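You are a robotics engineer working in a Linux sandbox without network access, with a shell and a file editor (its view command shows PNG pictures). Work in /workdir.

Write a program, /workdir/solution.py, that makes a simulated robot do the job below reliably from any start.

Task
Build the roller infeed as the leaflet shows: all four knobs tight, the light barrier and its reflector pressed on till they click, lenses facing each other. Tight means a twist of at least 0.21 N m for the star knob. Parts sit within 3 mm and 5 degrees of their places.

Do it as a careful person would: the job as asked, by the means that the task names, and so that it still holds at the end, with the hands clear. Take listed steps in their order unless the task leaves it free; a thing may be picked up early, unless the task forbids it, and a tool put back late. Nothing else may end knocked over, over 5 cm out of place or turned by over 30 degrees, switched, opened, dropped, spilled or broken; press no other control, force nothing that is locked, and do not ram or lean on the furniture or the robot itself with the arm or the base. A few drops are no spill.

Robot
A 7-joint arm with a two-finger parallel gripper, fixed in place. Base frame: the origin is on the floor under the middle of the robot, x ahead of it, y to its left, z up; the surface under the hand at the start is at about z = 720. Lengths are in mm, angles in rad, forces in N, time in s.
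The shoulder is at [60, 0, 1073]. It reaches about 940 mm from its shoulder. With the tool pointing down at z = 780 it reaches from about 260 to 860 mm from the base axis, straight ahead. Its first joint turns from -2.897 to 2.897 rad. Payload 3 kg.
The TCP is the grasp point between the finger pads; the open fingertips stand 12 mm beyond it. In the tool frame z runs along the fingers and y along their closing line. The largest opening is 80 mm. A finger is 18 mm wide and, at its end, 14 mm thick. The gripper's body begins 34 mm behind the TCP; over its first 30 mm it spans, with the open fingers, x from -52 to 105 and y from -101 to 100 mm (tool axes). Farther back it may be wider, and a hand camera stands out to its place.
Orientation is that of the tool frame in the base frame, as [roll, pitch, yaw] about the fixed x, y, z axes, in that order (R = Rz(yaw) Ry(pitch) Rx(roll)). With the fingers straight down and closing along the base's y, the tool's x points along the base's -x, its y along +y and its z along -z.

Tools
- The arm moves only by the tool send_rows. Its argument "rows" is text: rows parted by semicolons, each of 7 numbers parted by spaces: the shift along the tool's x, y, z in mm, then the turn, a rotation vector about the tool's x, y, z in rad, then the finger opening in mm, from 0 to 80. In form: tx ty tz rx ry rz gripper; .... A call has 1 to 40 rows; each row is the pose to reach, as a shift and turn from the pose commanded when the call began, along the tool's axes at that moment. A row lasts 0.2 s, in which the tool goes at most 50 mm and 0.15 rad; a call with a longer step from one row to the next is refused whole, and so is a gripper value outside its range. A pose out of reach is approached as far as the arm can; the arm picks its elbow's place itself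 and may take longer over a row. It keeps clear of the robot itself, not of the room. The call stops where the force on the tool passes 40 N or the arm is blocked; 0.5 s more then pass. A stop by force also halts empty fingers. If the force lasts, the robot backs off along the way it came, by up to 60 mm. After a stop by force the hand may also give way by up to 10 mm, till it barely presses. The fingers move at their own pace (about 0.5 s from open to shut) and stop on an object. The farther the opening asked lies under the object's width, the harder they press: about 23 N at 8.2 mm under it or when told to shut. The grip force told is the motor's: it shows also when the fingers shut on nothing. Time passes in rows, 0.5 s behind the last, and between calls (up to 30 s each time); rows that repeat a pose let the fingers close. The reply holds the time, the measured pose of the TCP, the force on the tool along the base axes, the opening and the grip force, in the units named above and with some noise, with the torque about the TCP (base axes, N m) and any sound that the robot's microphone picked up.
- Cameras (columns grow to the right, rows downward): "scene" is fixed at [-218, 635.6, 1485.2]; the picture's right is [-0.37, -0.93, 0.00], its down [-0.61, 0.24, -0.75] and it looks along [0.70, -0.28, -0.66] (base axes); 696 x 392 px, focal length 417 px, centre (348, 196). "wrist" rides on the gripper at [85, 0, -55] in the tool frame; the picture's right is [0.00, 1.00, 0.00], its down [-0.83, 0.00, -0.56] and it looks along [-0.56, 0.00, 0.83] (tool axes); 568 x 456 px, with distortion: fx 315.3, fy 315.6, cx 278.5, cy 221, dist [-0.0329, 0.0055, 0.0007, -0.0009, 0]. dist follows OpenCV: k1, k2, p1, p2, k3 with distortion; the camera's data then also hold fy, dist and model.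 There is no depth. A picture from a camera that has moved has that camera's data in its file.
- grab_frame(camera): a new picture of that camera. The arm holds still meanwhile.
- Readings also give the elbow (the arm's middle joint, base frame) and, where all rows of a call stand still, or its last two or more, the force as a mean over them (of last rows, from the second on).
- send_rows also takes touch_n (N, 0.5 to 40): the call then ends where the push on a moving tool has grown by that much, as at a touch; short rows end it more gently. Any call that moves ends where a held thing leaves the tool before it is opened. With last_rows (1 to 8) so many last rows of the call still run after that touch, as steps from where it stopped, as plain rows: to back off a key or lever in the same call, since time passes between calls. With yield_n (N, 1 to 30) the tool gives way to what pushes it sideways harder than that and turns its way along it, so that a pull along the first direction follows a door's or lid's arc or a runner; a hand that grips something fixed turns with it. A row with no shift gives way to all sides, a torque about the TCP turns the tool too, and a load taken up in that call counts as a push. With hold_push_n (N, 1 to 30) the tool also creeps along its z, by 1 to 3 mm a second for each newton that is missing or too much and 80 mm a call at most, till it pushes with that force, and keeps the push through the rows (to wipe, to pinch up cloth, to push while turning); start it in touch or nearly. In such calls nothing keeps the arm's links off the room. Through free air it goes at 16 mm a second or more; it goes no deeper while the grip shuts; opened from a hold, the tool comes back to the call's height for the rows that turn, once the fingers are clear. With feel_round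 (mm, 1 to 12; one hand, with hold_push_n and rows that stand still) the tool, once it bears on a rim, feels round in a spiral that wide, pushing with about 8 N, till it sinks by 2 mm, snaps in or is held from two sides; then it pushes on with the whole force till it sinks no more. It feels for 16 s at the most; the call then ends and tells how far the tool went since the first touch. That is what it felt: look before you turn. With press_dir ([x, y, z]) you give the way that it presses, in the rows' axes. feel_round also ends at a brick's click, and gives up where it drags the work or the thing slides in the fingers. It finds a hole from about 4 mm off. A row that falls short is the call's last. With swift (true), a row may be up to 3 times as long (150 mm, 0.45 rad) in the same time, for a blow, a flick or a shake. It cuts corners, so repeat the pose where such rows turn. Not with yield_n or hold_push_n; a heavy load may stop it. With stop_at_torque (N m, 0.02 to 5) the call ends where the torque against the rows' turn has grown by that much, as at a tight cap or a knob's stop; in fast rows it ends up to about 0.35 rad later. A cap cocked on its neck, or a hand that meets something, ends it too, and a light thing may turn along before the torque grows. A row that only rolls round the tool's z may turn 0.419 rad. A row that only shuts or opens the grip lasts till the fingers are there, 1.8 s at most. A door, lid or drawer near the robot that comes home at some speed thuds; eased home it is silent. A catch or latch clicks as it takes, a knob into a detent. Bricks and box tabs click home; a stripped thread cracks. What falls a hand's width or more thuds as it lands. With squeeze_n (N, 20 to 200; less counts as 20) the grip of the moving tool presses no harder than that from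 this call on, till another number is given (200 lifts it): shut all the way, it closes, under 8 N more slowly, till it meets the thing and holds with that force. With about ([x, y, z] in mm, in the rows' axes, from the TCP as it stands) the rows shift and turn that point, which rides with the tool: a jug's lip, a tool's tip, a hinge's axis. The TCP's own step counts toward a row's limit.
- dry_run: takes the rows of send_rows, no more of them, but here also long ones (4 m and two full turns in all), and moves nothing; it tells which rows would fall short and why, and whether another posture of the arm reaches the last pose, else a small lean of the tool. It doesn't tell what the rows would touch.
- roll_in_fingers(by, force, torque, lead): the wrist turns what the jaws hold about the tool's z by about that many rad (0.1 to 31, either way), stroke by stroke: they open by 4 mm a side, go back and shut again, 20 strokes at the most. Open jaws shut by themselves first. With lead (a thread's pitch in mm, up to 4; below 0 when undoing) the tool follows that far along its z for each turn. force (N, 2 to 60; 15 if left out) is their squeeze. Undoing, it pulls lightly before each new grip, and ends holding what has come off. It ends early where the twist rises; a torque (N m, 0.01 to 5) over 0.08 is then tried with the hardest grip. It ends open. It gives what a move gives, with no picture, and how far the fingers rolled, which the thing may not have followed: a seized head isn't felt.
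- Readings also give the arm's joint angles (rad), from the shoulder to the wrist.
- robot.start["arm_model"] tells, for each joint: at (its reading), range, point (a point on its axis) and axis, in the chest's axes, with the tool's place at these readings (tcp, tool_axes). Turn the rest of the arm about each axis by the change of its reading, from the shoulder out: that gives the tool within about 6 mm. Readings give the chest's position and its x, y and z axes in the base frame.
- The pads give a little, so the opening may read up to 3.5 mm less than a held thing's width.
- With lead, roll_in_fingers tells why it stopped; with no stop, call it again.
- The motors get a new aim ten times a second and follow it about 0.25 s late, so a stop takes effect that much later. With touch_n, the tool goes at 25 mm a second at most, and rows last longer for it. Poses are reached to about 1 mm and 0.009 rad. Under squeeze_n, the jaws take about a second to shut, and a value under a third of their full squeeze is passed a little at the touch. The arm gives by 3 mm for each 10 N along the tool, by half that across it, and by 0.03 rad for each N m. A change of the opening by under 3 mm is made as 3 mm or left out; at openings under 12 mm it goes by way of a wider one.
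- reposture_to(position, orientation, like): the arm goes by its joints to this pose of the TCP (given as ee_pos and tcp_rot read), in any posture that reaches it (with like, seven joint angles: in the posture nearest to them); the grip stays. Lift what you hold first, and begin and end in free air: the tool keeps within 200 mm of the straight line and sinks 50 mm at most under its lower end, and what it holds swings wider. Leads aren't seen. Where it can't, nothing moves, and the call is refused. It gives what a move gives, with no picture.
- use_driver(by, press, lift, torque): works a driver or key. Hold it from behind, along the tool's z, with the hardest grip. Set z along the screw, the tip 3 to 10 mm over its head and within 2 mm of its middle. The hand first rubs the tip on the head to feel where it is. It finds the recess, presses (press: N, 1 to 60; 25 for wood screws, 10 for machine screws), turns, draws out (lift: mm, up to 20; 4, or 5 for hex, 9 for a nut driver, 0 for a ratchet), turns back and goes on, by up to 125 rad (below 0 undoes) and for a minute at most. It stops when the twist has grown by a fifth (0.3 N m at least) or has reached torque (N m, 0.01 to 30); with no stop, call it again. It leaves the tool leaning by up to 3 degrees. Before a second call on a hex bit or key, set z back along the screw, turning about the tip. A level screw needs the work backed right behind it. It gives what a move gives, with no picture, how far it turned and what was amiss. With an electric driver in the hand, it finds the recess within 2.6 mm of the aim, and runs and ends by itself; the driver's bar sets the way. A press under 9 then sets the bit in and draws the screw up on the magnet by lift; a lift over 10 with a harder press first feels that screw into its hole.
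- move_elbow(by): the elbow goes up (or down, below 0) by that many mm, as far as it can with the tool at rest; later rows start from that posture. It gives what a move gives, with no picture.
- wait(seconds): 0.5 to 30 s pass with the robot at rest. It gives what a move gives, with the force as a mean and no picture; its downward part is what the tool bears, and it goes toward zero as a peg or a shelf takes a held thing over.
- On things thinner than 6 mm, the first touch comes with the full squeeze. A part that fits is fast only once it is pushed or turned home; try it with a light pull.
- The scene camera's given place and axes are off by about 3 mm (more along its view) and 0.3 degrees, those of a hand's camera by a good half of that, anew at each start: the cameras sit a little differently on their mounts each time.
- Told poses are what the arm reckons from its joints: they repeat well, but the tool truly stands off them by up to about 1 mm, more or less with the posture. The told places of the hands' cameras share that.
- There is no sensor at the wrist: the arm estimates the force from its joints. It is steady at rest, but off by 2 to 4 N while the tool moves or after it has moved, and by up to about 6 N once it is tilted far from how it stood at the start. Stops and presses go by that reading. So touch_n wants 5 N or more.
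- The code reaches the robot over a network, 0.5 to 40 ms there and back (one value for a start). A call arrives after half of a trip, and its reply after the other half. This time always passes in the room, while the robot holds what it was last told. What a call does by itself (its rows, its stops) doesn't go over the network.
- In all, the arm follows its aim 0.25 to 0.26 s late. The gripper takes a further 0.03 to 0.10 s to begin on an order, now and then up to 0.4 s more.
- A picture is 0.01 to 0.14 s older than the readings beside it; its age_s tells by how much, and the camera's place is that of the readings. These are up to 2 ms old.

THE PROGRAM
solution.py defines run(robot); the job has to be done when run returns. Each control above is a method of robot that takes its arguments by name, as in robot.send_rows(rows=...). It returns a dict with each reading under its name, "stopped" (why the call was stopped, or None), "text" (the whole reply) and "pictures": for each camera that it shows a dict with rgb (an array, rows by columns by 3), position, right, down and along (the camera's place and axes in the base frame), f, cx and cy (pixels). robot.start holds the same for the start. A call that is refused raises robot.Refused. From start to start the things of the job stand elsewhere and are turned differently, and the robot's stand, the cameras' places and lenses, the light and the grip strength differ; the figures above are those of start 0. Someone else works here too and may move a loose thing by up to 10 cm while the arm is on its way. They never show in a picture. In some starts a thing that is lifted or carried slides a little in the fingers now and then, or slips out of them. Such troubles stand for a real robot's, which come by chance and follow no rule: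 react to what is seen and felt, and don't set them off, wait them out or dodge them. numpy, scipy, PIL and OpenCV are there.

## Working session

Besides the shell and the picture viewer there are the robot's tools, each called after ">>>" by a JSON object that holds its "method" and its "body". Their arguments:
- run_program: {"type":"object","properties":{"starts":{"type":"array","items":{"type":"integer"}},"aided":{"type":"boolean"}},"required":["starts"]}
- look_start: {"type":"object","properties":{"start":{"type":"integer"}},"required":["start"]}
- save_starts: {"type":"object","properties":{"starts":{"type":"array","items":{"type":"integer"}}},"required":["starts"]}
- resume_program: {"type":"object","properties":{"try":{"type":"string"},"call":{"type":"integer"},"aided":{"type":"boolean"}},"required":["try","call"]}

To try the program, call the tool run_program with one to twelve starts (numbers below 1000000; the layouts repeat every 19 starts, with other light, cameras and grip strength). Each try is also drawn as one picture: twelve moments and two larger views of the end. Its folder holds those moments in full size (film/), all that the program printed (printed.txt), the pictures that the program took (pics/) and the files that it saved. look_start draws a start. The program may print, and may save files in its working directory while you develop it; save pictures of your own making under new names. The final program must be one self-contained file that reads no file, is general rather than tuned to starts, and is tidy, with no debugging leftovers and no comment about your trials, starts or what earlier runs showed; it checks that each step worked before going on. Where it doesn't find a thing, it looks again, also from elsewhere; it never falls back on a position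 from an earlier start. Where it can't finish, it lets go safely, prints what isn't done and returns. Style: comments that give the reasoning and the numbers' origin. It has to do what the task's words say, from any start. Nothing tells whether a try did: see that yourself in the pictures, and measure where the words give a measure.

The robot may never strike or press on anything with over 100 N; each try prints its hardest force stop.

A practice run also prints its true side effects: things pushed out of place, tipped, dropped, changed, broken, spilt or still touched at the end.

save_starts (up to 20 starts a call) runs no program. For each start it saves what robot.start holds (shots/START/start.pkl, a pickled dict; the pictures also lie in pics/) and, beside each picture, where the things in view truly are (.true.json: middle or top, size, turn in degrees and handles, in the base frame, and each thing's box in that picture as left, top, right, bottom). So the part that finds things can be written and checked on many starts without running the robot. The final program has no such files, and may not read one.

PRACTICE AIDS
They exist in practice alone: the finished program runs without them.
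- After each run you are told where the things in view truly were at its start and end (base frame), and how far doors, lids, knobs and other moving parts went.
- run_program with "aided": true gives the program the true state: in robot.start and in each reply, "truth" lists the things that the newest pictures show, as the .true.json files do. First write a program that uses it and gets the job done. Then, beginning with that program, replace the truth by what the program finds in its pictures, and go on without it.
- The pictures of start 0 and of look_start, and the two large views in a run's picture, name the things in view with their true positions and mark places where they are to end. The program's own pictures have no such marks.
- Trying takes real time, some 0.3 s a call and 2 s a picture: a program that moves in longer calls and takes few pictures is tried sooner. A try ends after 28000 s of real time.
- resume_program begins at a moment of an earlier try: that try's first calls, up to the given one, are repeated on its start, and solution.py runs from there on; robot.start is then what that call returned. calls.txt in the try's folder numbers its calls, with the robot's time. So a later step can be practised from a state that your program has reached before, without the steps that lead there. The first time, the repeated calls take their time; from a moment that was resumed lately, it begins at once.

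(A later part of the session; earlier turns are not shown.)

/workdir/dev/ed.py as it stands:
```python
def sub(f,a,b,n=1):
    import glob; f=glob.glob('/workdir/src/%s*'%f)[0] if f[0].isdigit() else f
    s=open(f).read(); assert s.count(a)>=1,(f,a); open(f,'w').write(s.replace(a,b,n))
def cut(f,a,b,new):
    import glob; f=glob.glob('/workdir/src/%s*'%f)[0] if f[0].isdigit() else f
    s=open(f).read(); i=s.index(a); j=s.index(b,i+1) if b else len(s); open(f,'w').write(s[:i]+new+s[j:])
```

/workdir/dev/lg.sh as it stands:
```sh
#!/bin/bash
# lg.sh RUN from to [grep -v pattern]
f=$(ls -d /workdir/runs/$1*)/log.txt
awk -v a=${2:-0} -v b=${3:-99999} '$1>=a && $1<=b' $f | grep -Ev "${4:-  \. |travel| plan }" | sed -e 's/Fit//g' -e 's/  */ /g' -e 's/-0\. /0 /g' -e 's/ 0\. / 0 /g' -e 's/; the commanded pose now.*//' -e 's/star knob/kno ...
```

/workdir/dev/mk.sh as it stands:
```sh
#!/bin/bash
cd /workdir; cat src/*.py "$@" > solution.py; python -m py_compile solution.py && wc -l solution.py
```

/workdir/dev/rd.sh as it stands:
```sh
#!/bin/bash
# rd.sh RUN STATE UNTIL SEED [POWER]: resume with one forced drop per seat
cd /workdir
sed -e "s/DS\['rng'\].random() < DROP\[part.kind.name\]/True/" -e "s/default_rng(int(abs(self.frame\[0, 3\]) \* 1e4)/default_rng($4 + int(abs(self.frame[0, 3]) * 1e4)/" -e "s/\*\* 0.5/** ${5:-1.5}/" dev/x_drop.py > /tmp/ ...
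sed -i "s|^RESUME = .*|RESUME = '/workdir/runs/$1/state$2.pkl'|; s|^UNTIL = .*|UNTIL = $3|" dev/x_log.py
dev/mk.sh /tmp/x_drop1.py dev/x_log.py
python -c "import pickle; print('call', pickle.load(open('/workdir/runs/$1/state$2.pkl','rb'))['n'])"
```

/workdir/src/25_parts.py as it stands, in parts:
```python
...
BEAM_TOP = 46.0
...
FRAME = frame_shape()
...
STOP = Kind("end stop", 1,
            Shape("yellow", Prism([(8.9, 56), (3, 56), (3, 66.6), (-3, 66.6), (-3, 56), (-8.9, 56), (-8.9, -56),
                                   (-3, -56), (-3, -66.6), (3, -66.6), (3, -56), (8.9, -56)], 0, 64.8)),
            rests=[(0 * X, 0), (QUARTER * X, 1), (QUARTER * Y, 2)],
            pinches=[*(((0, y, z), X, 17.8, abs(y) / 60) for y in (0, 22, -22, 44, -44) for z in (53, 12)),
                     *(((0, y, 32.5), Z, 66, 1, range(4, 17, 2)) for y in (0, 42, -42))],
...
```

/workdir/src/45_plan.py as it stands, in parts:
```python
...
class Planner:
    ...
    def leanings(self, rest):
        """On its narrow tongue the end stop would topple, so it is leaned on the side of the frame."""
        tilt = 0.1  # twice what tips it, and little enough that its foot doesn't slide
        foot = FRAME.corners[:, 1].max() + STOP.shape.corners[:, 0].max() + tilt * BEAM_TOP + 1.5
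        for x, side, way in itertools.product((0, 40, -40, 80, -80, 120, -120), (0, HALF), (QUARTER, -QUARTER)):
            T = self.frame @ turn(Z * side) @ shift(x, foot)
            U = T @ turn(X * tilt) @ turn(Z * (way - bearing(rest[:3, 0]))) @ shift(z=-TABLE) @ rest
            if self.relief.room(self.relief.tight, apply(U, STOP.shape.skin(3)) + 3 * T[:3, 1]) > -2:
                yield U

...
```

```bash
cd /workdir; W=230 dev/lg.sh 041_start113 0 330 "travel|find_missing|review" | head -120
```

```text
173 . send 1 [628.7, 308.4, 796.9] F [0.4, 0.8, -0.3] Tz -0.1 gap 36.0 q3 0.17 
173 === FILL seat6 end stop
173 plan [[knob@[761.4 248.7 734.1]] seat9] -> [knob@[761.4 248.7 734.1] Move(hold [ 3. 5.2 20.7 -0.52 -1.93 1.93] w41 take 57.4 leave 57.4 goal [713.35 55.82 734.1 1.5 -0.55 -0.55] lean 30 stop)] 
173 plan [[] seat6]  
173 plan [[end stop@[881.8 272.9 752.4]] seat6] -> [end stop@[881.8 272.9 752.4] Move(hold [ 0 0. 55. 2.22 -2.22 0 ] w18 take 33.8 leave 33.8 goal [671.16 294.96 732.09 0 0 -0.83] lean 0 SEAT)] 
173 plan [[end stop@[881.8 272.9 752.4]] seat6] -> [end stop@[881.8 272.9 752.4] Move(hold [ 0 0. 55. 2.22 -2.22 0 ] w18 take 33.8 leave 33.8 goal [671.16 294.96 732.09 0 0 -0.83] lean 0 SEAT)] 
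174 . send 26 [850.5, 226.9, 840.9] F [-1.1, 1.7, 0.5] Tz -0.03 gap 36.0 q3 -0.19 
175 . repo 1 [850.1, 227.1, 840.9] F [-0.1, 0.7, -1.0] Tz -0.1 gap 36.0 q3 0.13 
176 . send 3 [850.3, 227.2, 841.1] F [-0.3, 0.8, -1.0] Tz -0.13 gap 80.0 q3 0.13 
177 confirm [end stop@[882.5 273.1 752.4] [v177]] -> True [(0.83/322) (0.75/322)]x7 moved [ 0.67 -0.04 0 0 0 0 ] truth off [ 0.5 1.1 -0.6] yaw -155.0 tilt 0
177 plan [[end stop@[882.5 273.1 752.4]] seat6] -> [end stop@[882.5 273.1 752.4] Move(hold [ 0 0. 55. 2.22 -2.22 0 ] w18 take 33.8 leave 33.8 goal [671.16 294.96 732.09 0 0 -0.83] lean 0 SEAT)] 
178 . send 11 [867.8, 266.7, 806.9] F [0.8, 0.6, 1.7] Tz 0.1 gap 34.2 q3 0.19 
179 confirm [end stop@[881.2 272.6 752.4] [v177 v179]] -> True [(0.63/744) (0.74/419)]x7 moved [-1.32 0.06 0.01 0 0 0 ] truth off [-0.8 0.6 -0.6] yaw -155.0 tilt 0
180 . send 8 {'touch_n': 8} [880.5, 272.6, 774.9] F [-0.5, -0.1, 1.8] Tz 0.11 gap 34.2 q3 0.18 
181 . send 3 {'squeeze_n': 200} [880.9, 272.5, 777.5] F [1.2, -0.6, 3.6] Tz 0.14 gap 18.0 q3 0.18 
182 . send 4 {'touch_n': 12} [880.7, 273.0, 789.3] F [0.8, 0.0, -1.5] Tz 0.0 gap 17.7 q3 0.18 
182 lift [14 Move(hold [ 0 0. 55. 2.22 -2.22 0 ] w18 take 33.8 leave 33.8 goal [671.16 294.96 732.09 0 0 -0.83] lean 0 SEAT)] -> True 
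183 . send 14 [671.4, 296.0, 848.1] F [0.8, -0.4, 0.0] Tz 0.07 gap 37.7 q3 -0.06 
183 DROPPED end stop [671. 296. 848.]
184 . send 6 {'touch_n': 15} [671.4, 295.5, 883.2] F [-0.3, 0.4, -1.3] Tz -0.07 gap 37.7 q3 -0.06 
185 . send 14 [631.2, 331.5, 932.7] F [0.1, 0.0, 0.3] Tz 0.01 gap 37.7 q3 -0.28 
186 . repo 1 [631.5, 332.0, 933.1] F [-1.6, 0.4, -1.0] Tz 0.04 gap 37.7 q3 0.03 
187 . send 3 [631.6, 332.2, 933.1] F [-1.6, 0.6, -1.0] Tz 0.03 gap 79.5 q3 0.03 
189 . send 16 [639.2, 251.6, 933.0] F [-0.6, 0.9, 0.4] Tz 0.14 gap 79.5 q3 0.22 
191 . send 16 [719.5, 270.1, 933.0] F [-2.2, -1.3, 0.2] Tz 0.17 gap 79.5 q3 0.45 
192 . repo 1 [719.6, 270.2, 933.3] F [-1.8, 0.5, -1.4] Tz -0.02 gap 79.5 q3 -0.00 
193 confirm [guide rail@[459. 292.9 734. ] [v190 v193]] -> True [(0.95/410) (0.95/227)]x9 moved [-0.77 0.54 0.01 0 0 0 ] truth off [ 0 0.9 0 ] yaw -42.0 tilt 0
193 confirm [knob@[664.3 86.3 734.1] [v193]] -> True [(0.83/58) (0.86/58)]x8 moved [-0.04 0 0.38 0 0 0 ] truth off [-0.7 1.3 -0.9] yaw 93.0 tilt 90
193 confirm [knob@[761.4 248.7 734.1] [v188 v190 v193]] -> False [(0.12/171) (0.13/71)]x8 moved [0. 0 0. 0 0. 0.] truth off [-32.6 38.7 0.1] yaw 21.0 tilt 77
193 confirm [knob@[578. 172.4 734.1] [v188 v193]] -> True [(0.83/107) (0.96/52)]x8 moved [ 0.32 0 -0.24 0 0. 0 ] truth off [0 0.4 -0.9] yaw 16.0 tilt 90
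193 confirm [reflector@[781.9 24.8 727.8] [v188]] -> True [(1.00/31) (0.97/31)]x7 moved [ 0.21 0 0.13 0 -0.01 0 ] truth off [-0.1 0.8 -0.2] yaw -40.0 tilt 90
193 confirm [light barrier@[761.1 147.2 729.8] [v193 v188 v190]] -> True [(0.62/147) (0.96/56)]x7 moved [ 0.91 0 0.6 0 -0.01 0 ] truth off [ 0.1 0.2 -0.2] yaw 112.0 tilt 90
193 search [[671.4 296. 848.1]]  
193 plan [[knob@[793. 210.3 732.1]] seat9] -> [knob@[793. 210.3 732.1] Move(hold [ 0 3.46 37. 1.58 -1.58 0.91] w31 take 47 leave 47 goal [700. 40. 720. 0 0. -0.16] lean 60 stop)] 
193 plan [[] seat6]  
193 plan [[end stop@[722.7 255.6 728.9]] seat6] -> [end stop@[722.7 255.6 728.9] Move(hold [ -8. -42. 32.5 -1.21 1.21 -1.21] w66 take 76 leave 80 goal [639.31 200.39 728.9 0.26 1.56 -0.26] lean 0 stop)] 
193 plan [[end stop@[722.7 255.6 728.9]] seat6] -> [end stop@[722.7 255.6 728.9] Move(hold [ -8. -42. 32.5 -1.21 1.21 -1.21] w66 take 76 leave 80 goal [639.31 200.39 728.9 0.26 1.56 -0.26] lean 0 stop)] 
194 . send 18 [710.5, 245.4, 832.3] F [0.5, 0.6, -0.3] Tz 0.16 gap 79.5 q3 -0.29 
195 confirm [end stop@[722.7 255.6 728.9] [v195]] -> True [(0.73/264) (0.71/265)]x7 moved [ 0 0. 0.02 0 0 0 ] truth off [-0.3 0.6 -0.1] yaw -83.0 tilt 90
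195 plan [[end stop@[722.7 255.6 728.9]] seat6] -> [end stop@[722.7 255.6 728.9] Move(hold [ -8. -42. 32.5 -1.21 1.21 -1.21] w66 take 76 leave 80 goal [639.3 200.37 728.9 0.26 1.56 -0.26] lean 0 stop)] 
196 . send 3 [691.7, 227.9, 771.7] F [-0.5, 1.3, 0.0] Tz 0.21 gap 75.7 q3 -0.25 
197 confirm [end stop@[722. 255.3 728.9] [v195 v197]] -> True [(0.64/543) (0.69/280)]x7 moved [ 0.01 -0.74 -0.24 0 0 0 ] truth off [-1. 0.3 -0.1] yaw -83.0 tilt 90
198 . send 9 {'touch_n': 8} [691.3, 228.0, 736.8] F [-0.6, -0.5, 1.2] Tz 0.26 gap 75.7 q3 -0.25 
199 . send 3 {'squeeze_n': 200} [691.3, 228.1, 736.8] F [-0.2, -0.6, 1.2] Tz 0.21 gap 65.8 q3 -0.25 
200 . send 4 {'touch_n': 12} [690.8, 227.4, 750.8] F [0.4, -0.5, -2.0] Tz 0.08 gap 65.8 q3 -0.26 
200 lift [14 Move(hold [ -8. -42. 32.5 -1.21 1.21 -1.21] w66 take 76 leave 80 goal [639.3 200.37 728.9 0.26 1.56 -0.26] lean 0 stop)] -> True 
201 . send 8 [657.5, 150.8, 775.3] F [0.6, 0.8, -1.6] Tz 0.0 gap 65.8 q3 -0.17 
202 see_hold [v202]  [(0.55/222) (0.68/219)]x12 slid [-1.18 0.22 0 0 0.01 0.01] truth off [0.1 0.7 0.1] yaw 116.0 tilt 90
203 . send 5 {'touch_n': 15} [657.2, 150.1, 743.9] F [-0.6, 1.1, -1.3] Tz 0.22 gap 65.8 q3 -0.15 
204 see_hold [v204]  [(0.66/218) (0.66/218)]x12 slid [-0.08 0.19 -0.17 0 0. 0 ] truth off [-0.6 0.3 0.1] yaw -170.0 tilt 90
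205 . send 2 {'touch_n': 15} [657.1, 149.9, 744.4] F [-0.4, 1.2, -1.1] Tz 0.22 gap 65.8 q3 -0.15 
206 . send 8 {'touch_n': 6} [656.9, 150.0, 737.0] F [0.6, 0.2, 0.7] Tz 0.2 gap 65.8 q3 -0.16 stopped in row 7: touch
206 lower [[639.3 200.37 728.9 0.26 1.56 -0.26] 1.50]  off [-0.24 0.22 -0.12 0 0 0 ]
207 . send 3 [656.9, 150.1, 737.0] F [0.4, 0.8, 0.9] Tz 0.12 gap 79.8 q3 -0.16 
208 . send 6 [657.3, 149.2, 772.0] F [-1.0, 0.9, -1.5] Tz -0.04 gap 79.8 q3 -0.17 
209 confirm [end stop@[670.2 190.7 728.9] [v209]] -> True [(0.78/276) (0.74/277)]x7 moved [0 0.73 -0.03 0 0. 0 ] truth off [-0.8 0.7 -0.1] yaw -87.0 tilt 90
209 plan [[knob@[793. 210.3 732.1]] seat9] -> [knob@[793. 210.3 732.1] Move(hold [ 0 3.46 37. 1.58 -1.58 0.91] w31 take 47 leave 47 goal [700. 40. 720. 0 0. -0.16] lean 60 stop)] 
209 plan [[] seat6]  
209 plan [[end stop@[670.2 190.7 728.9]] seat6] -> [end stop@[670.2 190.7 728.9] Move(hold [ -9.9 -51.9 32.5 0.73 1.76 1.76] w66 take 80 leave 80 goal [481.63 357.45 786.43 -0.8 1.78 -1.86] lean 51 stop)] 
209 plan [[end stop@[670.2 190.7 728.9]] seat6] -> [end stop@[670.2 190.7 728.9] Move(hold [ -9.9 -51.9 32.5 0.73 1.76 1.76] w66 take 80 leave 80 goal [481.63 357.45 786.43 -0.8 1.78 -1.86] lean 51 stop)] 
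210 . send 23 [666.9, 206.1, 832.6] F [0.1, -0.1, -0.1] Tz -0.11 gap 79.8 q3 -0.66 
211 . repo 1 [666.5, 206.6, 832.2] F [-0.8, 0.8, -0.8] Tz 0.06 gap 79.8 q3 0.01 
212 confirm [end stop@[670.6 190.1 728.9] [v212]] -> True [(0.73/323) (0.68/322)]x7 moved [ 0 -0.4 0.57 0 0 0 ] truth off [-0.4 0.1 -0.1] yaw -87.0 tilt 90
212 plan [[end stop@[670.6 190.1 728.9]] seat6] -> [end stop@[670.6 190.1 728.9] Move(hold [ -9.9 -51.9 32.5 0.73 1.76 1.76] w66 take 80 leave 80 goal [481.63 357.45 786.43 -0.8 1.78 -1.86] lean 51 stop)] 
213 . send 9 [646.1, 117.5, 763.7] F [1.1, 0.6, -0.2] Tz -0.04 gap 79.8 q3 0.70 
214 confirm [end stop@[670.4 190.1 728.9] [v212 v214]] -> True [(0.70/629) (0.68/307)]x7 moved [ 0 -0.12 -0.15 0 0 0 ] truth off [-0.6 0.1 -0.1] yaw -87.0 tilt 90
215 . send 8 {'touch_n': 8} [653.5, 141.1, 738.5] F [0.7, -0.6, 0.6] Tz -0.1 gap 79.8 q3 0.70 
216 . send 3 {'squeeze_n': 200} [653.4, 141.0, 738.4] F [0.6, -0.8, 0.5] Tz -0.07 gap 65.8 q3 0.70 
217 . send 4 {'touch_n': 12} [653.7, 141.7, 752.8] F [0.3, 0.4, -3.3] Tz -0.2 gap 65.8 q3 0.70 
217 lift [14 Move(hold [ -9.9 -51.9 32.5 0.73 1.76 1.76] w66 take 80 leave 80 goal [481.63 357.45 786.43 -0.8 1.78 -1.86] lean 51 stop)] -> True 
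218 . send 40 [554.9, 301.7, 895.4] F [0.4, -1.2, -2.4] Tz 0.09 gap 65.8 q3 0.94 
219 . send 15 [514.3, 342.7, 853.6] F [-1.8, 0.2, -0.3] Tz 0.4 gap 65.8 q3 1.01 
220 see_hold [v220]  [(0.68/192) (0.98/189)]x2 slid [ 0.02 -0.39 0.08 -0.01 0.03 0 ] truth off [ 0.3 0.7 -0.4] yaw 43.0 tilt 90
221 . send 3 {'touch_n': 15} [514.6, 342.7, 845.7] F [-0.8, 0.3, -0.6] Tz 0.32 gap 65.8 q3 0.99 
222 see_hold [v222]  [(0.98/183) (0.98/183)]x2 slid [-0.05 0.06 0.03 0 0. 0 ] truth off [0.3 1.2 0.1] yaw 42.0 tilt 90
223 . send 2 {'touch_n': 15} [514.7, 342.7, 845.7] F [-0.9, 0.3, -0.6] Tz 0.32 gap 65.8 q3 0.99 
224 . send 8 {'touch_n': 6} [515.1, 343.4, 836.8] F [-2.1, -0.1, 1.7] Tz 0.42 gap 65.8 q3 0.98 stopped in row 7: touch
224 lower [[481.63 357.45 786.43 -0.8 1.78 -1.86] 1.50]  off [-0.3 0.14 0.05 0 0 0 ]
225 . send 3 [515.0, 343.4, 836.7] F [-2.1, -0.1, 1.4] Tz 0.43 gap 79.8 q3 0.98 
226 . send 6 [535.5, 361.8, 857.9] F [-1.3, -0.2, 0.5] Tz 0.36 gap 79.8 q3 0.94 
227 confirm [end stop@[503.5 333.5 786.4] [v227]] -> False [(0.10/174) (0.16/164)]x7 moved [0. 0 0. 0 0. 0.] truth off [13.5 6.5 25.4] yaw 42.0 tilt 90
228 . send 6 {'touch_n': 15} [535.3, 362.0, 893.0] F [-0.9, 0.5, -0.2] Tz 0.31 gap 79.8 q3 0.95 
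229 . send 34 [426.4, 355.3, 932.8] F [1.2, -0.1, 0.3] Tz 0.11 gap 79.8 q3 0.74 
230 . repo 1 [427.2, 355.9, 933.2] F [-0.1, -0.8, -0.9] Tz 0.02 gap 79.8 q3 0.05 
232 . send 16 [489.5, 303.9, 932.5] F [-1.4, 0.4, -0.2] Tz 0.26 gap 79.8 q3 0.10 
234 . send 21 [513.3, 401.3, 933.5] F [-1.1, -0.7, -0.1] Tz 0.01 gap 79.8 q3 0.40 
235 . repo 1 [513.2, 401.4, 933.1] F [0.6, -0.2, -1.1] Tz 0.02 gap 79.8 q3 0.06 
236 confirm [guide rail@[459. 292.9 734. ] [v231 v233]] -> False [(0.41/563) (0.31/283)]x9 moved [0. 0 0. 0 0. 0.] truth off [19. 19.9 0 ] yaw -42.0 tilt 0
236 confirm [guide rail@[420.4 234.2 733.9] [v233 v236 v231]] -> True [(0.76/666) (0.86/284)]x9 moved [ 0.58 -0.37 0 0 0. 0 ] truth off [-0.6 0.2 -0.1] yaw 140.0 tilt 0
236 confirm [knob@[665. 86.2 734.1] [v236 v231]] -> True [(0.86/58) (0.91/34)]x8 moved [ 0.44 0 0.16 0 0.01 0 ] truth off [0 1.2 -0.9] yaw 93.0 tilt 90
236 confirm [knob@[640.8 -1.4 734.1] [v236]] -> True [(0.82/22) (0.91/22)]x8 moved [-2.79 0 -0.16 0 -0.01 0 ] truth off [-0.2 -1.4 -0.9] yaw -149.0 tilt 90
236 confirm [knob@[578.3 172. 734.1] [v236 v231]] -> True [(0.76/75) (0.79/39)]x8 moved [ 0.48 0 -0.22 0 0. 0 ] truth off [ 0.3 0 -0.9] yaw 16.0 tilt 90
236 confirm [end stop@[490. 327.3 760.6] [v236 v231 v233]] -> True [(0.20/603) (0.80/234)]x6 moved [11.29 27.41 -4.48 0.01 0.01 -0.83] truth off [ 0 0.3 -0.4] yaw 42.0 tilt 90
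236 confirm [knob@[793.6 210.1 732.1] [v231]] -> True [(0.76/29) (0.83/30)]x8 moved [ 0.47 0.11 -0.53 0 0 0 ] truth off [-0.4 0.1 -1.9] yaw 21.0 tilt 77
236 search [[481.63 357.45 786.43]]  
236 plan [[knob@[793.6 210.1 732.1]] seat9] -> [knob@[793.6 210.1 732.1] Move(hold [ 0 3.46 37. 1.58 -1.58 0.91] w31 take 47 leave 47 goal [700. 40. 720. 0 0. -0.16] lean 60 stop)] 
236 plan [[] seat6]  
236 plan [[end stop@[490. 327.3 760.6]] seat6] -> [end stop@[490. 327.3 760.6] Move(hold [ 2.83 -2.83 32.5 0.73 -1.76 -1.76] w66 take 80 leave 80 goal [525.21 309.38 786.44 -1.53 -0.5 0.66] lean 51 stop)] 
236 plan [[end stop@[490. 327.3 760.6]] seat6] -> [end stop@[490. 327.3 760.6] Move(hold [ 2.83 -2.83 32.5 0.73 -1.76 -1.76] w66 take 80 leave 80 goal [525.21 309.38 786.44 -1.53 -0.5 0.66] lean 51 stop)] 
237 . send 4 [502.6, 338.5, 863.5] F [0.3, 0.6, 0.3] Tz 0.22 gap 79.8 q3 0.02 
238 confirm [end stop@[489.4 326.9 760.6] [v238]] -> True [(0.94/232) (0.91/234)]x6 moved [ 0.43 0.57 -0.08 0 0 0 ] truth off [-0.6 -0.1 -0.4] yaw 42.0 tilt 90
238 plan [[end stop@[489.4 326.9 760.6]] seat6] -> [end stop@[489.4 326.9 760.6] Move(hold [ 2.83 -2.83 32.5 0.73 -1.76 -1.76] w66 take 80 leave 80 goal [525.21 309.38 786.44 -1.53 -0.5 0.66] lean 51 stop)] 
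239 . send 4 [494.2, 331.4, 799.0] F [-1.0, -0.2, 1.0] Tz 0.12 gap 79.8 q3 -0.02 
240 confirm [end stop@[489.6 326.8 760.6] [v238 v240]] -> True [(0.79/453) (0.57/223)]x6 moved [ 0.04 0.06 0.15 0 0 0 ] truth off [-0.4 -0.2 -0.4] yaw 42.0 tilt 90
241 . send 9 {'touch_n': 8} [490.7, 327.9, 764.6] F [-0.3, 0.5, 1.0] Tz 0.18 gap 79.8 q3 -0.01 
242 . send 3 {'squeeze_n': 200} [490.6, 327.8, 764.5] F [-0.5, 0.3, 1.0] Tz 0.1 gap 65.8 q3 -0.01 
243 . send 4 {'touch_n': 12} [491.0, 327.6, 778.4] F [-0.3, -0.6, -3.2] Tz 0.01 gap 65.8 q3 -0.01 
243 lift [14 Move(hold [ 2.83 -2.83 32.5 0.73 -1.76 -1.76] w66 take 80 leave 80 goal [525.21 309.38 786.44 -1.53 -0.5 0.66] lean 51 stop)] -> True 
244 . send 32 [504.9, 335.3, 804.3] F [-1.0, -0.4, -0.2] Tz 0.45 gap 65.8 q3 -0.53 
245 see_hold [v245]  [(0.77/350) (0.77/350)]x2 slid [-0.52 0.63 -0.71 0.01 -0.01 0 ] truth off [-0.7 1.5 -1.1] yaw -137.0 tilt 90
246 . send 2 {'touch_n': 15} [505.2, 334.2, 797.5] F [-2.4, 0.2, 0.6] Tz 0.57 gap 65.8 q3 -0.52 
247 see_hold [v247]  [(0.77/351) (0.78/351)]x2 slid [-0.03 -0.06 0.09 0 0. 0 ] truth off [-0.4 1.3 -0.9] yaw -137.0 tilt 90
248 . send 2 {'touch_n': 15} [505.3, 334.1, 797.6] F [-2.4, 0.2, 0.6] Tz 0.57 gap 65.8 q3 -0.52 
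249 . send 8 {'touch_n': 6} [505.1, 334.0, 789.1] F [-1.0, -0.9, 2.3] Tz 0.37 gap 65.8 q3 -0.51 stopped in row 7: touch
249 lower [[525.21 309.38 786.44 -1.53 -0.5 0.66] 1.50]  off [ 0.1 0.8 -0.2 0 0 0 ]
250 . send 3 [505.1, 334.1, 789.0] F [-1.0, -0.4, 1.9] Tz 0.37 gap 80.0 q3 -0.51 
251 . send 6 [524.7, 352.2, 811.1] F [-1.8, -2.3, -0.1] Tz 0.31 gap 80.0 q3 -0.49 
252 confirm [end stop@[503.4 333.3 786.4] [v252]] -> False [(0.08/219) (0.08/223)]x7 moved [0. 0 0. 0 0. 0.] truth off [14.4 12.3 26.4] yaw -141.0 tilt 92
253 . send 6 {'touch_n': 15} [546.1, 370.4, 832.2] F [-1.7, -1.4, -0.1] Tz 0.37 gap 80.0 q3 -0.45 
254 . send 20 [508.8, 361.2, 932.8] F [-1.2, 1.1, -0.4] Tz 0.06 gap 80.0 q3 -1.11 
```

```bash
cd /workdir/dev; cat > /tmp/e.py <<'EOF'
from ed import *
sub('45', """        tilt = 0.1  # twice what tips it, and little enough that its foot doesn't slide
        foot = FRAME.corners[:, 1].max() + STOP.shape.corners[:, 0].max() + tilt * BEAM_TOP + 1.5
""", """        tilt = 0.04  # just short of tipping it, as the smooth tongue slides out under a steeper lean
        foot = FRAME.corners[:, 1].max() + STOP.shape.corners[:, 0].max() + tilt * BEAM_TOP
""")
EOF
PYTHONPATH=. python /tmp/e.py; cd ..; dev/rd.sh 037_start113 06 7 1
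```

```text
2289 solution.py
call 172
```

>>> {"method": "resume_program", "body": {"try": "037_start113", "call": 172, "aided": true}}

```text
start 113: the program ran to its end; ended at 580 s after 122 calls; force stops 0; side effects: none; picture: runs/042_start113/film.png
truly, at the start (base frame, mm): roller frame middle [577.0, 399.0, 748.0], turned -48.0 degrees; roller middle [243.0, 408.0, 741.0], turned 44.0 degrees; roller middle [278.0, 443.0, 741.0], turned 44.0 degrees; roller middle [314.0, 478.0, 741.0], turned 44.0 degrees; roller middle [350.0, 513.0, 741.0], turned 44.0 degrees; roller middle [386.0, 548.0, 741.0], turned 44.0 degrees; roller middle [425.0, 740.0, 735.0], turned -84.0 degrees; guide rail middle [459.0, 292.0, 734.0], turned -42.0 degrees; guide rail middle [421.0, 234.0, 734.0], turned 140.0 degrees; end stop middle [882.0, 272.0, 753.0], turned -155.0 degrees; star knob middle [641.0, 0.0, 735.0], turned -149.0 degrees; star knob middle [665.0, 85.0, 735.0], turned 93.0 degrees; star knob middle [761.0, 249.0, 735.0], turned 20.0 degrees; star knob middle [578.0, 172.0, 735.0], turned 16.0 degrees; light barrier middle [761.0, 147.0, 730.0], turned 112.0 degrees; reflector middle [782.0, 24.0, 728.0], turned -40.0 degrees
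truly, at the end (base frame, mm): roller frame middle [577.0, 399.0, 748.0], turned -48.0 degrees; roller middle [613.0, 358.0, 757.0], turned -48.0 degrees; roller middle [582.0, 393.0, 757.0], turned -48.0 degrees; roller middle [550.0, 428.0, 757.0], turned -48.0 degrees; roller middle [518.0, 463.0, 757.0], turned -48.0 degrees; roller middle [487.0, 497.0, 757.0], turned -48.0 degrees; roller middle [646.0, 323.0, 757.0], turned -48.0 degrees; guide rail middle [459.0, 292.0, 734.0], turned -42.0 degrees; guide rail middle [421.0, 234.0, 734.0], turned 140.0 degrees; end stop middle [671.0, 294.0, 765.0], turned -48.0 degrees; star knob middle [641.0, 0.0, 735.0], turned -149.0 degrees; star knob middle [665.0, 85.0, 735.0], turned 93.0 degrees; star knob middle [700.0, 100.0, 735.0], turned -98.0 degrees; star knob middle [578.0, 172.0, 735.0], turned 16.0 degrees; light barrier middle [761.0, 147.0, 730.0], turned 112.0 degrees; reflector middle [782.0, 24.0, 728.0], turned -40.0 degrees
end stop: it isn't where it was
end stop: dropped for the test
Not mounted: guide rail, guide rail, star knob, star knob, star knob, star knob, reflector, light barrier.
calls 294 real 217 sim 580 {'send': 128, 'repo': 3, 'grab': 18}
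```

```bash
cd /workdir; W=230 dev/lg.sh 042_start113 0 330 "travel|find_missing|review|  \. " | grep -E "end stop|lower|see_hold|DROP" | head -70
```

```text
173 === FILL seat6 end stop
173 plan [[end stop@[881.8 272.9 752.4]] seat6] -> [end stop@[881.8 272.9 752.4] Move(hold [ 0 0. 55. 2.22 -2.22 0 ] w18 take 33.8 leave 33.8 goal [671.16 294.96 732.09 0 0 -0.83] lean 0 SEAT)] 
173 plan [[end stop@[881.8 272.9 752.4]] seat6] -> [end stop@[881.8 272.9 752.4] Move(hold [ 0 0. 55. 2.22 -2.22 0 ] w18 take 33.8 leave 33.8 goal [671.16 294.96 732.09 0 0 -0.83] lean 0 SEAT)] 
177 confirm [end stop@[882.3 272.9 752.5] [v177]] -> True [(0.85/324) (0.85/324)]x7 moved [ 0.97 -0.12 0.06 0 -0.01 0 ] truth off [ 0.3 0.9 -0.5] yaw -155.0 tilt 0
177 plan [[end stop@[882.3 272.9 752.5]] seat6] -> [end stop@[882.3 272.9 752.5] Move(hold [ 0 0. 53. 2.22 -2.22 0 ] w18 take 33.8 leave 33.8 goal [671.16 294.96 732.09 0 0 -0.83] lean 0 SEAT)] 
179 confirm [end stop@[882.3 272.9 752.5] [v177 v179]] -> False [(0.51/749) (0.54/428)]x7 moved [0. 0 0. 0 0. 0.] truth off [ 0.3 0.9 -0.5] yaw -155.0 tilt 0
187 confirm [end stop@[881.5 272.7 752.5] [v183 v185 v187]] -> True [(0.73/605) (0.48/166)]x7 moved [-0.88 0.12 0.03 0 0 0 ] truth off [-0.5 0.7 -0.5] yaw -155.0 tilt 0
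187 plan [[end stop@[881.5 272.7 752.5]] seat6] -> [end stop@[881.5 272.7 752.5] Move(hold [ 0 0. 53. 2.22 2.22 0 ] w18 take 33.8 leave 33.8 goal [671.16 294.96 732.09 0 0. 2.31] lean 0 SEAT)] 
187 plan [[end stop@[881.5 272.7 752.5]] seat6] -> [end stop@[881.5 272.7 752.5] Move(hold [ 0 0. 53. 2.22 2.22 0 ] w18 take 33.8 leave 33.8 goal [671.16 294.96 732.09 0 0. 2.31] lean 0 SEAT)] 
190 confirm [end stop@[881.7 272.5 752.5] [v190]] -> True [(0.81/233) (0.79/235)]x7 moved [ 0.12 -0.23 0 0 0. 0 ] truth off [-0.3 0.5 -0.5] yaw -155.0 tilt 0
190 plan [[end stop@[881.7 272.5 752.5]] seat6] -> [end stop@[881.7 272.5 752.5] Move(hold [ 0 0. 53. 2.22 2.22 0 ] w18 take 33.8 leave 33.8 goal [671.16 294.96 732.09 0 0. 2.31] lean 0 SEAT)] 
192 confirm [end stop@[881.5 271.5 752.4] [v190 v192]] -> True [(0.70/654) (0.72/416)]x7 moved [-1.03 -0.85 -0.06 0 0.01 0 ] truth off [-0.5 -0.5 -0.6] yaw -155.0 tilt 0
196 DROPPED end stop [671. 295. 847.]
206 plan [[end stop@[701.5 275.4 736.2]] seat6]  
206 plan [[end stop@[701.5 275.4 736.2]] seat6] -> [end stop@[701.5 275.4 736.2] Move(hold [-8. 0 32.5 -1.21 1.21 -1.21] w66 take 80 leave 72 goal [840.45 215.13 728.9 1.69 0.8 -1.69] lean 0 stop)] 
215 see_hold [v215]  [(0.58/144) (0.41/157)]x12 slid [ 0.62 -0.46 0.97 -0.01 0 0. ] truth off [-0.8 0.2 -0.9] yaw -107.0 tilt 88
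217 see_hold [v217]  [(0.67/144) (0.43/152)]x12 slid [ 0.02 0.1 -0.02 -0.01 0 0. ] truth off [-0.1 -0.2 -1.5] yaw -114.0 tilt 89
219 lower [[697.15 79.5 734.1 0.15 2.15 2.15] 1.50]  off [ 0.08 -0.02 -0.34 0 0 0 ]
222 plan [[end stop@[701.5 275.4 736.2]] seat6] -> [end stop@[701.5 275.4 736.2] Move(hold [-8. 0 32.5 -1.21 1.21 -1.21] w66 take 80 leave 72 goal [840.45 215.13 728.9 1.69 0.8 -1.69] lean 0 stop)] 
222 plan [[end stop@[701.5 275.4 736.2]] seat6] -> [end stop@[701.5 275.4 736.2] Move(hold [-8. 0 32.5 -1.21 1.21 -1.21] w66 take 80 leave 72 goal [840.45 215.13 728.9 1.69 0.8 -1.69] lean 0 stop)] 
226 confirm [end stop@[701.5 275.9 736.2] [v226]] -> True [(0.80/257) (0.75/258)]x7 moved [ 0.03 0.21 -0.46 0 0. 0 ] truth off [-0.5 0.9 0.2] yaw -48.0 tilt 82
226 plan [[end stop@[701.5 275.9 736.2]] seat6] -> [end stop@[701.5 275.9 736.2] Move(hold [-8. 0 32.5 -1.21 1.21 -1.21] w66 take 80 leave 72 goal [840.49 215.1 728.9 1.69 0.8 -1.69] lean 0 stop)] 
228 confirm [end stop@[701.9 275.7 736.2] [v226 v228]] -> True [(0.70/646) (0.69/391)]x7 moved [-0.04 0.27 0.29 0 0 0 ] truth off [-0.1 0.7 0.2] yaw -48.0 tilt 82
233 see_hold [v233]  [(0.54/391) (0.70/392)]x6 slid [ 0.27 -0.15 0 -0.05 0 0. ] truth off [-0.2 0.7 0.1] yaw -123.0 tilt 87
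235 see_hold [v235]  [(0.73/393) (0.74/393)]x2 slid [ 0.04 -0.18 -0.12 0 0 0 ] truth off [-0.3 1.1 -0.3] yaw -142.0 tilt 90
237 lower [[840.49 215.1 728.9 1.69 0.8 -1.69] 1.50]  off [-0.21 -0.07 0.04 0 0. 0 ]
240 confirm [end stop@[818.8 188.8 728.9] [v240]] -> True [(0.71/390) (0.67/391)]x7 moved [-0.01 -0.42 1.69 -0.01 0 0 ] truth off [-0.2 0.8 -0.1] yaw 94.0 tilt 90
240 plan [[end stop@[818.8 188.8 728.9]] seat6] -> [end stop@[818.8 188.8 728.9] Move(hold [ -9.9 -51.9 32.5 0.73 1.76 1.76] w66 take 80 leave 80 goal [669.98 441.45 786.5 -1.48 -0.61 0.55] lean 47 stop)] 
240 plan [[end stop@[818.8 188.8 728.9]] seat6] -> [end stop@[818.8 188.8 728.9] Move(hold [ -9.9 -51.9 32.5 0.73 1.76 1.76] w66 take 80 leave 80 goal [669.98 441.45 786.5 -1.48 -0.61 0.55] lean 47 stop)] 
243 confirm [end stop@[818.4 189. 728.9] [v243]] -> True [(0.57/264) (0.75/263)]x7 moved [0 -0.55 0.09 0 0 0. ] truth off [-0.6 1. -0.1] yaw 94.0 tilt 90
243 plan [[end stop@[818.4 189. 728.9]] seat6] -> [end stop@[818.4 189. 728.9] Move(hold [ -9.9 -51.9 32.5 0.73 1.76 1.76] w66 take 80 leave 80 goal [669.98 441.45 786.5 -1.48 -0.61 0.55] lean 47 stop)] 
245 confirm [end stop@[818.5 188.7 728.9] [v243 v245]] -> True [(0.75/570) (0.77/308)]x7 moved [-0.01 0.35 0.14 0 0 0 ] truth off [-0.5 0.7 -0.1] yaw 94.0 tilt 90
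250 see_hold [v250]  [(0.94/187) (0.94/186)]x2 slid [ 0.08 0.47 0.34 -0.01 0 0.01] truth off [-0.4 0.7 -0.3] yaw -138.0 tilt 90
252 see_hold [v252]  [(0.92/180) (0.93/177)]x2 slid [ 0.03 0.37 0.1 0 0 0. ] truth off [-0.9 0.7 -0.2] yaw -138.0 tilt 90
254 lower [[669.98 441.45 786.5 -1.48 -0.61 0.55] 1.50]  off [ 0.14 0.54 0.31 0 0 0 ]
257 confirm [end stop@[648.1 465.1 786.5] [v257]] -> True [(0.87/158) (0.86/159)]x7 moved [-0.72 -0.04 -0.23 0 0.01 0 ] truth off [-0.9 0.1 -0.5] yaw -138.0 tilt 90
257 plan [[end stop@[648.1 465.1 786.5]] seat6] -> [end stop@[648.1 465.1 786.5] Move(hold [ 0 -22. 53. -1.93 1.93 0.52] w18 take 33.8 leave 33.8 goal [640. 160. 720. 0 0. -0.32] lean 30 stop)] 
257 plan [[end stop@[648.1 465.1 786.5]] seat6] -> [end stop@[648.1 465.1 786.5] Move(hold [ 0 -22. 53. -1.93 1.93 0.52] w18 take 33.8 leave 33.8 goal [640. 160. 720. 0 0. -0.32] lean 30 stop)] 
260 confirm [end stop@[647.8 465.3 786.5] [v260]] -> True [(0.85/251) (0.79/249)]x7 moved [ 0.81 0.03 0.45 0 -0.03 0 ] truth off [-1.2 0.3 -0.5] yaw -138.0 tilt 90
260 plan [[end stop@[647.8 465.3 786.5]] seat6] -> [end stop@[647.8 465.3 786.5] Move(hold [ 0 -22. 53. -1.93 1.93 0.52] w18 take 33.8 leave 33.8 goal [640. 160. 720. 0 0. -0.29] lean 30 stop)] 
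262 confirm [end stop@[648.2 465.4 786.5] [v260 v262]] -> True [(0.78/528) (0.56/278)]x7 moved [-0.06 0 -0.23 0 0.01 0 ] truth off [-0.8 0.4 -0.5] yaw -138.0 tilt 90
267 see_hold [v267]  [(0.65/175) (0.86/175)]x2 slid [-0.79 0.11 0.62 0 0 0 ] truth off [-0.4 1.1 0.8] yaw 163.0 tilt 180
269 see_hold [v269]  [(0.90/175) (0.86/174)]x2 slid [0.04 0.44 0.04 0 0. 0 ] truth off [0.1 1.6 0.6] yaw 163.0 tilt 180
271 lower [[640. 160. 720. 0 0. -0.29] 1.50]  off [ 0.6 -0.43 1.23 0 0 -0.01]
274 confirm [end stop@[640.5 160.3 752.4] [v274]] -> True [(0.94/280) (0.94/281)]x7 moved [ 0.4 0.39 0 0 0 0 ] truth off [-0.5 2.3 -0.6] yaw 163.0 tilt 180
274 plan [[end stop@[640.5 160.3 752.4]] seat6] -> [end stop@[640.5 160.3 752.4] Move(hold [ 0 0. 53. 2.22 -2.22 0 ] w18 take 33.8 leave 33.8 goal [670.81 295.24 732.08 0 0. 2.31] lean 0 SEAT)] 
274 plan [[end stop@[640.5 160.3 752.4]] seat6] -> [end stop@[640.5 160.3 752.4] Move(hold [ 0 0. 53. 2.22 -2.22 0 ] w18 take 33.8 leave 33.8 goal [670.81 295.24 732.08 0 0. 2.31] lean 0 SEAT)] 
277 confirm [end stop@[640. 159.4 752.4] [v277]] -> True [(0.98/225) (0.98/225)]x7 moved [-0.24 -0.99 0 0 0. 0 ] truth off [-1. 1.4 -0.6] yaw 163.0 tilt 180
277 plan [[end stop@[640. 159.4 752.4]] seat6] -> [end stop@[640. 159.4 752.4] Move(hold [ 0 0. 53. 2.22 -2.22 0 ] w18 take 33.8 leave 33.8 goal [670.81 295.24 732.08 0 0. 2.31] lean 0 SEAT)] 
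279 confirm [end stop@[640.3 160. 752.4] [v277 v279]] -> True [(0.94/533) (0.93/308)]x7 moved [ 0.09 0.71 0 0 0 0 ] truth off [-0.7 2. -0.6] yaw 163.0 tilt 180
284 see_hold [v284]  [(0.87/302) (0.86/300)]x2 slid [ 0.28 -0.24 0.27 -0.01 0 0 ] truth off [-1. -0.7 -0.9] yaw -48.0 tilt 180
286 see_hold [v286]  [(0.87/302) (0.91/310)]x2 slid [ 0.38 -0.14 0.17 0 0 0 ] truth off [-1.1 -0.1 -0.8] yaw -48.0 tilt 180
289 lower [[671.28 295.24 732.78 0 0 2.31] 0]  off [ 0.25 0.27 30.59 0 0 0 ]
293 confirm [end stop@[669.9 293.7 765.2] [v293]] -> True [(0.91/262) (0.86/265)]x7 moved [-0.24 2.03 0 0 0 -0.01] truth off [-1.1 -0.3 0.2] yaw -48.0 tilt 180
```

```bash
cd /workdir; dev/rd.sh 037_start113 06 7 2 3
```

```text
2289 solution.py
call 172
```

>>> {"method": "resume_program", "body": {"try": "037_start113", "call": 172, "aided": true}}

```text
start 113: the program ran to its end; ended at 1574 s after 181 calls; force stops 0; side effects: none; picture: runs/043_start113/film.png
truly, at the start (base frame, mm): roller frame middle [577.0, 399.0, 748.0], turned -48.0 degrees; roller middle [243.0, 408.0, 741.0], turned 44.0 degrees; roller middle [278.0, 443.0, 741.0], turned 44.0 degrees; roller middle [314.0, 478.0, 741.0], turned 44.0 degrees; roller middle [350.0, 513.0, 741.0], turned 44.0 degrees; roller middle [386.0, 548.0, 741.0], turned 44.0 degrees; roller middle [425.0, 740.0, 735.0], turned -84.0 degrees; guide rail middle [459.0, 292.0, 734.0], turned -42.0 degrees; guide rail middle [421.0, 234.0, 734.0], turned 140.0 degrees; end stop middle [882.0, 272.0, 753.0], turned -155.0 degrees; star knob middle [641.0, 0.0, 735.0], turned -149.0 degrees; star knob middle [665.0, 85.0, 735.0], turned 93.0 degrees; star knob middle [761.0, 249.0, 735.0], turned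 20.0 degrees; star knob middle [578.0, 172.0, 735.0], turned 16.0 degrees; light barrier middle [761.0, 147.0, 730.0], turned 112.0 degrees; reflector middle [782.0, 24.0, 728.0], turned -40.0 degrees
truly, at the end (base frame, mm): roller frame middle [577.0, 399.0, 748.0], turned -48.0 degrees; roller middle [613.0, 358.0, 757.0], turned -48.0 degrees; roller middle [582.0, 393.0, 757.0], turned -48.0 degrees; roller middle [550.0, 428.0, 757.0], turned -48.0 degrees; roller middle [518.0, 463.0, 757.0], turned -48.0 degrees; roller middle [487.0, 497.0, 757.0], turned -48.0 degrees; roller middle [646.0, 324.0, 757.0], turned -47.0 degrees; guide rail middle [459.0, 292.0, 734.0], turned -42.0 degrees; guide rail middle [421.0, 234.0, 734.0], turned 140.0 degrees; end stop middle [892.0, 279.0, 753.0], turned -158.0 degrees; star knob middle [641.0, 0.0, 735.0], turned -149.0 degrees; star knob middle [665.0, 85.0, 735.0], turned 93.0 degrees; star knob middle [761.0, 249.0, 735.0], turned 20.0 degrees; star knob middle [578.0, 172.0, 735.0], turned 16.0 degrees; light barrier middle [761.0, 147.0, 730.0], turned 112.0 degrees; reflector middle [782.0, 24.0, 728.0], turned -40.0 degrees
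end stop: dropped for the test
end stop: the hand has no room to take it
end stop: the hand has no room to take it
end stop: the hand has no room to take it
end stop: the hand has no room to take it
end stop: the hand has no room to take it
end stop: the hand has no room to take it
end stop: the hand has no room to take it
end stop: the hand has no room to take it
end stop: the hand has no room to take it
end stop: the hand has no room to take it
end stop: the hand has no room to take it
end stop: the hand has no room to take it
end stop: the hand has no room to take it
end stop: the hand has no room to take it
end stop: the hand has no room to take it
Stopped: no try with the end stop worked.
Not mounted: end stop, guide rail, guide rail, star knob, star knob, star knob, star knob, reflector, light barrier.
calls 353 real 9118 sim 1574 {'send': 307, 'repo': 21, 'grab': 37}
```

```bash
cd /workdir; grep -E "plan|DROP|confirm \[end" runs/043_start113/log.txt | sed -e 's/  */ /g' | cut -c1-170 | head -40
```

```text
 173 1 304 plan [[star knob@[761.4 248.7 734.1]] seat9] -> [star knob@[761.4 248.7 734.1] Move(hold [ 3. 5.2 20.7 -0.52 -1.93 1.93] w41 take 57.4 leave 57.4 goal [713.35 
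 173 1 304 plan [[] seat6] -> None 
 173 3 304 plan [[end stop@[881.8 272.9 752.4]] seat6] -> [end stop@[881.8 272.9 752.4] Move(hold [ 0. 0. 55. 2.22 -2.22 0. ] w18 take 33.8 leave 33.8 goal [671.16 294.96
 173 4 304 plan [[end stop@[881.8 272.9 752.4]] seat6] -> [end stop@[881.8 272.9 752.4] Move(hold [ 0. 0. 55. 2.22 -2.22 0. ] w18 take 33.8 leave 33.8 goal [671.16 294.96
 177 9 316 confirm [end stop@[882.3 273.2 752.4] [v177]] -> True [Fit(0.85/325) Fit(0.78/323)]x7 moved [ 0.6 0.1 -0. 0. -0. -0. ] truth off [ 0.3 1.2 -0.6] yaw -155.0 til
 177 10 316 plan [[end stop@[882.3 273.2 752.4]] seat6] -> [end stop@[882.3 273.2 752.4] Move(hold [ 0. 0. 55. 2.22 -2.22 0. ] w18 take 33.8 leave 33.8 goal [671.16 294.9
 179 13 321 confirm [end stop@[881.3 272.5 752.4] [v177 v179]] -> True [Fit(0.67/745) Fit(0.74/418)]x7 moved [-1.25 -0.18 0.01 0. -0. -0. ] truth off [-0.7 0.5 -0.6] yaw 
 183 16 328 DROPPED end stop [818. 284. 810.]
 193 27 347 plan [[star knob@[760.8 249.2 734.1]] seat9] -> [star knob@[760.8 249.2 734.1] Move(hold [ 0. 2. 20.7 1.57 -0. -0. ] w41 take 57.4 leave 57.4 goal [696.19 79.
 193 27 347 plan [[] seat6] -> None 
 193 85 347 plan [[end stop@[892.6 280.1 752.4]] seat6] -> None 
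 193 144 347 plan [[end stop@[892.6 280.1 752.4]] seat6] -> None 
 193 204 347 plan [[end stop@[892.6 280.1 752.4]] seat6] -> None 
 193 264 347 plan [[end stop@[892.6 280.1 752.4]] seat6] -> None 
 196 272 383 confirm [end stop@[893.5 280.1 752.4] [v196]] -> True [Fit(0.95/265) Fit(0.95/265)]x7 moved [ 1.31 -0.3 0.02 0. -0.01 -0. ] truth off [ 1.5 1.1 -0.6] yaw -15
 196 332 383 plan [[end stop@[893.5 280.1 752.4]] seat6] -> None 
 204 345 428 confirm [end stop@[891.8 280.4 753.6] [v199 v201 v204]] -> True [Fit(0.76/577) Fit(0.78/165)]x7 moved [-1.49 0.95 1.19 -0. 0. -0. ] truth off [-0.2 1.4 0.6] 
 204 346 428 plan [[star knob@[761. 249.5 735.3]] seat9] -> [star knob@[761. 249.5 735.3] Move(hold [ 0. 2. 20.7 1.57 -0. -0. ] w41 take 57.4 leave 57.4 goal [696.23 79.6
 204 346 428 plan [[] seat6] -> None 
 204 406 428 plan [[end stop@[891.8 280.4 753.6]] seat6] -> None 
 204 467 428 plan [[end stop@[891.8 280.4 753.6]] seat6] -> None 
 204 531 428 plan [[end stop@[891.8 280.4 753.6]] seat6] -> None 
 204 602 428 plan [[end stop@[891.8 280.4 753.6]] seat6] -> None 
 207 614 466 confirm [end stop@[893.3 280.6 752.5] [v207]] -> True [Fit(0.95/267) Fit(0.95/267)]x7 moved [ 1.51 -0.42 -1.08 0. -0. 0. ] truth off [ 1.3 1.6 -0.5] yaw -158
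 207 680 466 plan [[end stop@[893.3 280.6 752.5]] seat6] -> None 
 207 735 466 plan [[end stop@[881.8 308.3 752.5]] seat6] -> None 
 207 737 466 plan [[end stop@[865.5 269.1 752.5]] seat6] -> [end stop@[865.5 269.1 752.5] Move(hold [ 0. 0. 53. 2.22 -2.22 0. ] w18 take 33.8 leave 33.8 goal [671.37 294.
 207 802 466 plan [[end stop@[904.7 252.8 752.5]] seat6] -> None 
 207 861 466 plan [[end stop@[921. 292. 752.5]] seat6] -> None 
 207 926 466 plan [[end stop@[913.5 258.4 752.5]] seat6] -> None 
 207 983 466 plan [[end stop@[915.4 300.8 752.5]] seat6] -> None 
 207 984 466 plan [[end stop@[873. 302.7 752.5]] seat6] -> [end stop@[873. 302.7 752.5] Move(hold [ 0. 0. 53. 2.22 -2.22 0. ] w18 take 33.8 leave 33.8 goal [671.37 294.76
 207 986 466 plan [[end stop@[871.1 260.3 752.5]] seat6] -> [end stop@[871.1 260.3 752.5] Move(hold [ 0. 0. 53. 2.22 -2.22 0. ] w18 take 33.8 leave 33.8 goal [671.37 294.
 217 1004 522 confirm [end stop@[892. 280.2 752.5] [v211 v214 v217]] -> True [Fit(0.84/509) Fit(0.75/169)]x7 moved [-1.36 0.14 0.03 0. 0. -0. ] truth off [-0. 1.2 -0.5] y
 217 1005 522 plan [[star knob@[760.7 249.4 734.1]] seat9] -> [star knob@[760.7 249.4 734.1] Move(hold [ 0. 2. 20.7 1.57 -0. -0. ] w41 take 57.4 leave 57.4 goal [696.23 7
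 217 1005 522 plan [[] seat6] -> None 
 217 1068 522 plan [[end stop@[892. 280.2 752.5]] seat6] -> None 
 217 1128 522 plan [[end stop@[892. 280.2 752.5]] seat6] -> None 
 217 1188 522 plan [[end stop@[892. 280.2 752.5]] seat6] -> None 
 217 1248 522 plan [[end stop@[892. 280.2 752.5]] seat6] -> None 
```

```bash
cd /workdir/dev; cat st.py; cat t61.py | head -30
```

```text
from rv import *
START=pickle.load(open('/workdir/shots/0/start.pkl','rb'))
class Fake: start=START
def job_of(run,k):
    S=pickle.load(open(glob.glob('/workdir/runs/%s*/state%02d.pkl'%(run,k))[0],'rb')); j=Job(Fake()); b=j.bench
    b.frame,b.camera.mount,b.camera.tint,b.fixed,b.spots=S['frame'],S['mount'],S['tint'],S['fixed'].astype(np.float32),S['spots']
    b.mounted=SEATS[:S['mounted']]; b.loose=[Part(NAMES[n],T) for n,T in S['loose']]; b.arm.linkage.__dict__.update(S['linkage']); return j
def show(b,H=None,top=150):
    B=b.facing(); j,i=np.meshgrid(np.arange(650),np.arange(400)); c=cells(apply(B,np.dstack([j*2-650,420-i*2,0*i])))
    H=(Relief(b.fixed,b.things(),None,8).tight if H is None else H)[c]; im=cv2.applyColorMap((H.clip(0,top)*255/top).astype(np.uint8),cv2.COLORMAP_TURBO); im[H<1]=0
    return im
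from st import *
# stop lying flat at random places: plan the whole route
rng=np.random.default_rng(0)
for run in ('037_start108','037_start109','037_start110','037_start113','037_start114','037_start115','036_start100','036_start101','036_start105','036_start106'):
    j=job_of(run,6); b=j.bench; part=[p for p in b.loose if p.kind is STOP][0]
    sp=b.relief().handiest(b.spots,part.middle)[:40]
    for k in range(2):
        while True:
            U=shift(*sp[rng.integers(40)],TABLE)@turn(Z*rng.uniform(0,6.3))@STOP.rests[2].pose
            if not b.relief(part).tight[cells(apply(U,STOP.shape.skin(6)))].any(): break
        part.pose=U; t=time.time(); out=[]
        for n in range(5):
            r=j.plan([part],SEATS[6])
            if not r: out.append('NONE'); break
            m=r[1]; lean=lambda T:round(np.degrees(angle_between(T[:3,2],-Z)))
            out.append('w%d %d>%d z%d %s'%(m.hold.width,lean(part.pose@m.hold.coming),lean(m.goal@m.hold.pose),(m.goal@m.hold.pose)[2,3]-720,apply(inverse(b.frame)@m.goal,STOP.shape.middle).round()))
            part.pose=m.goal
            if m.seated: break
        print(run,'%.0fs'%(time.time()-t),*out,sep=' | ')
```

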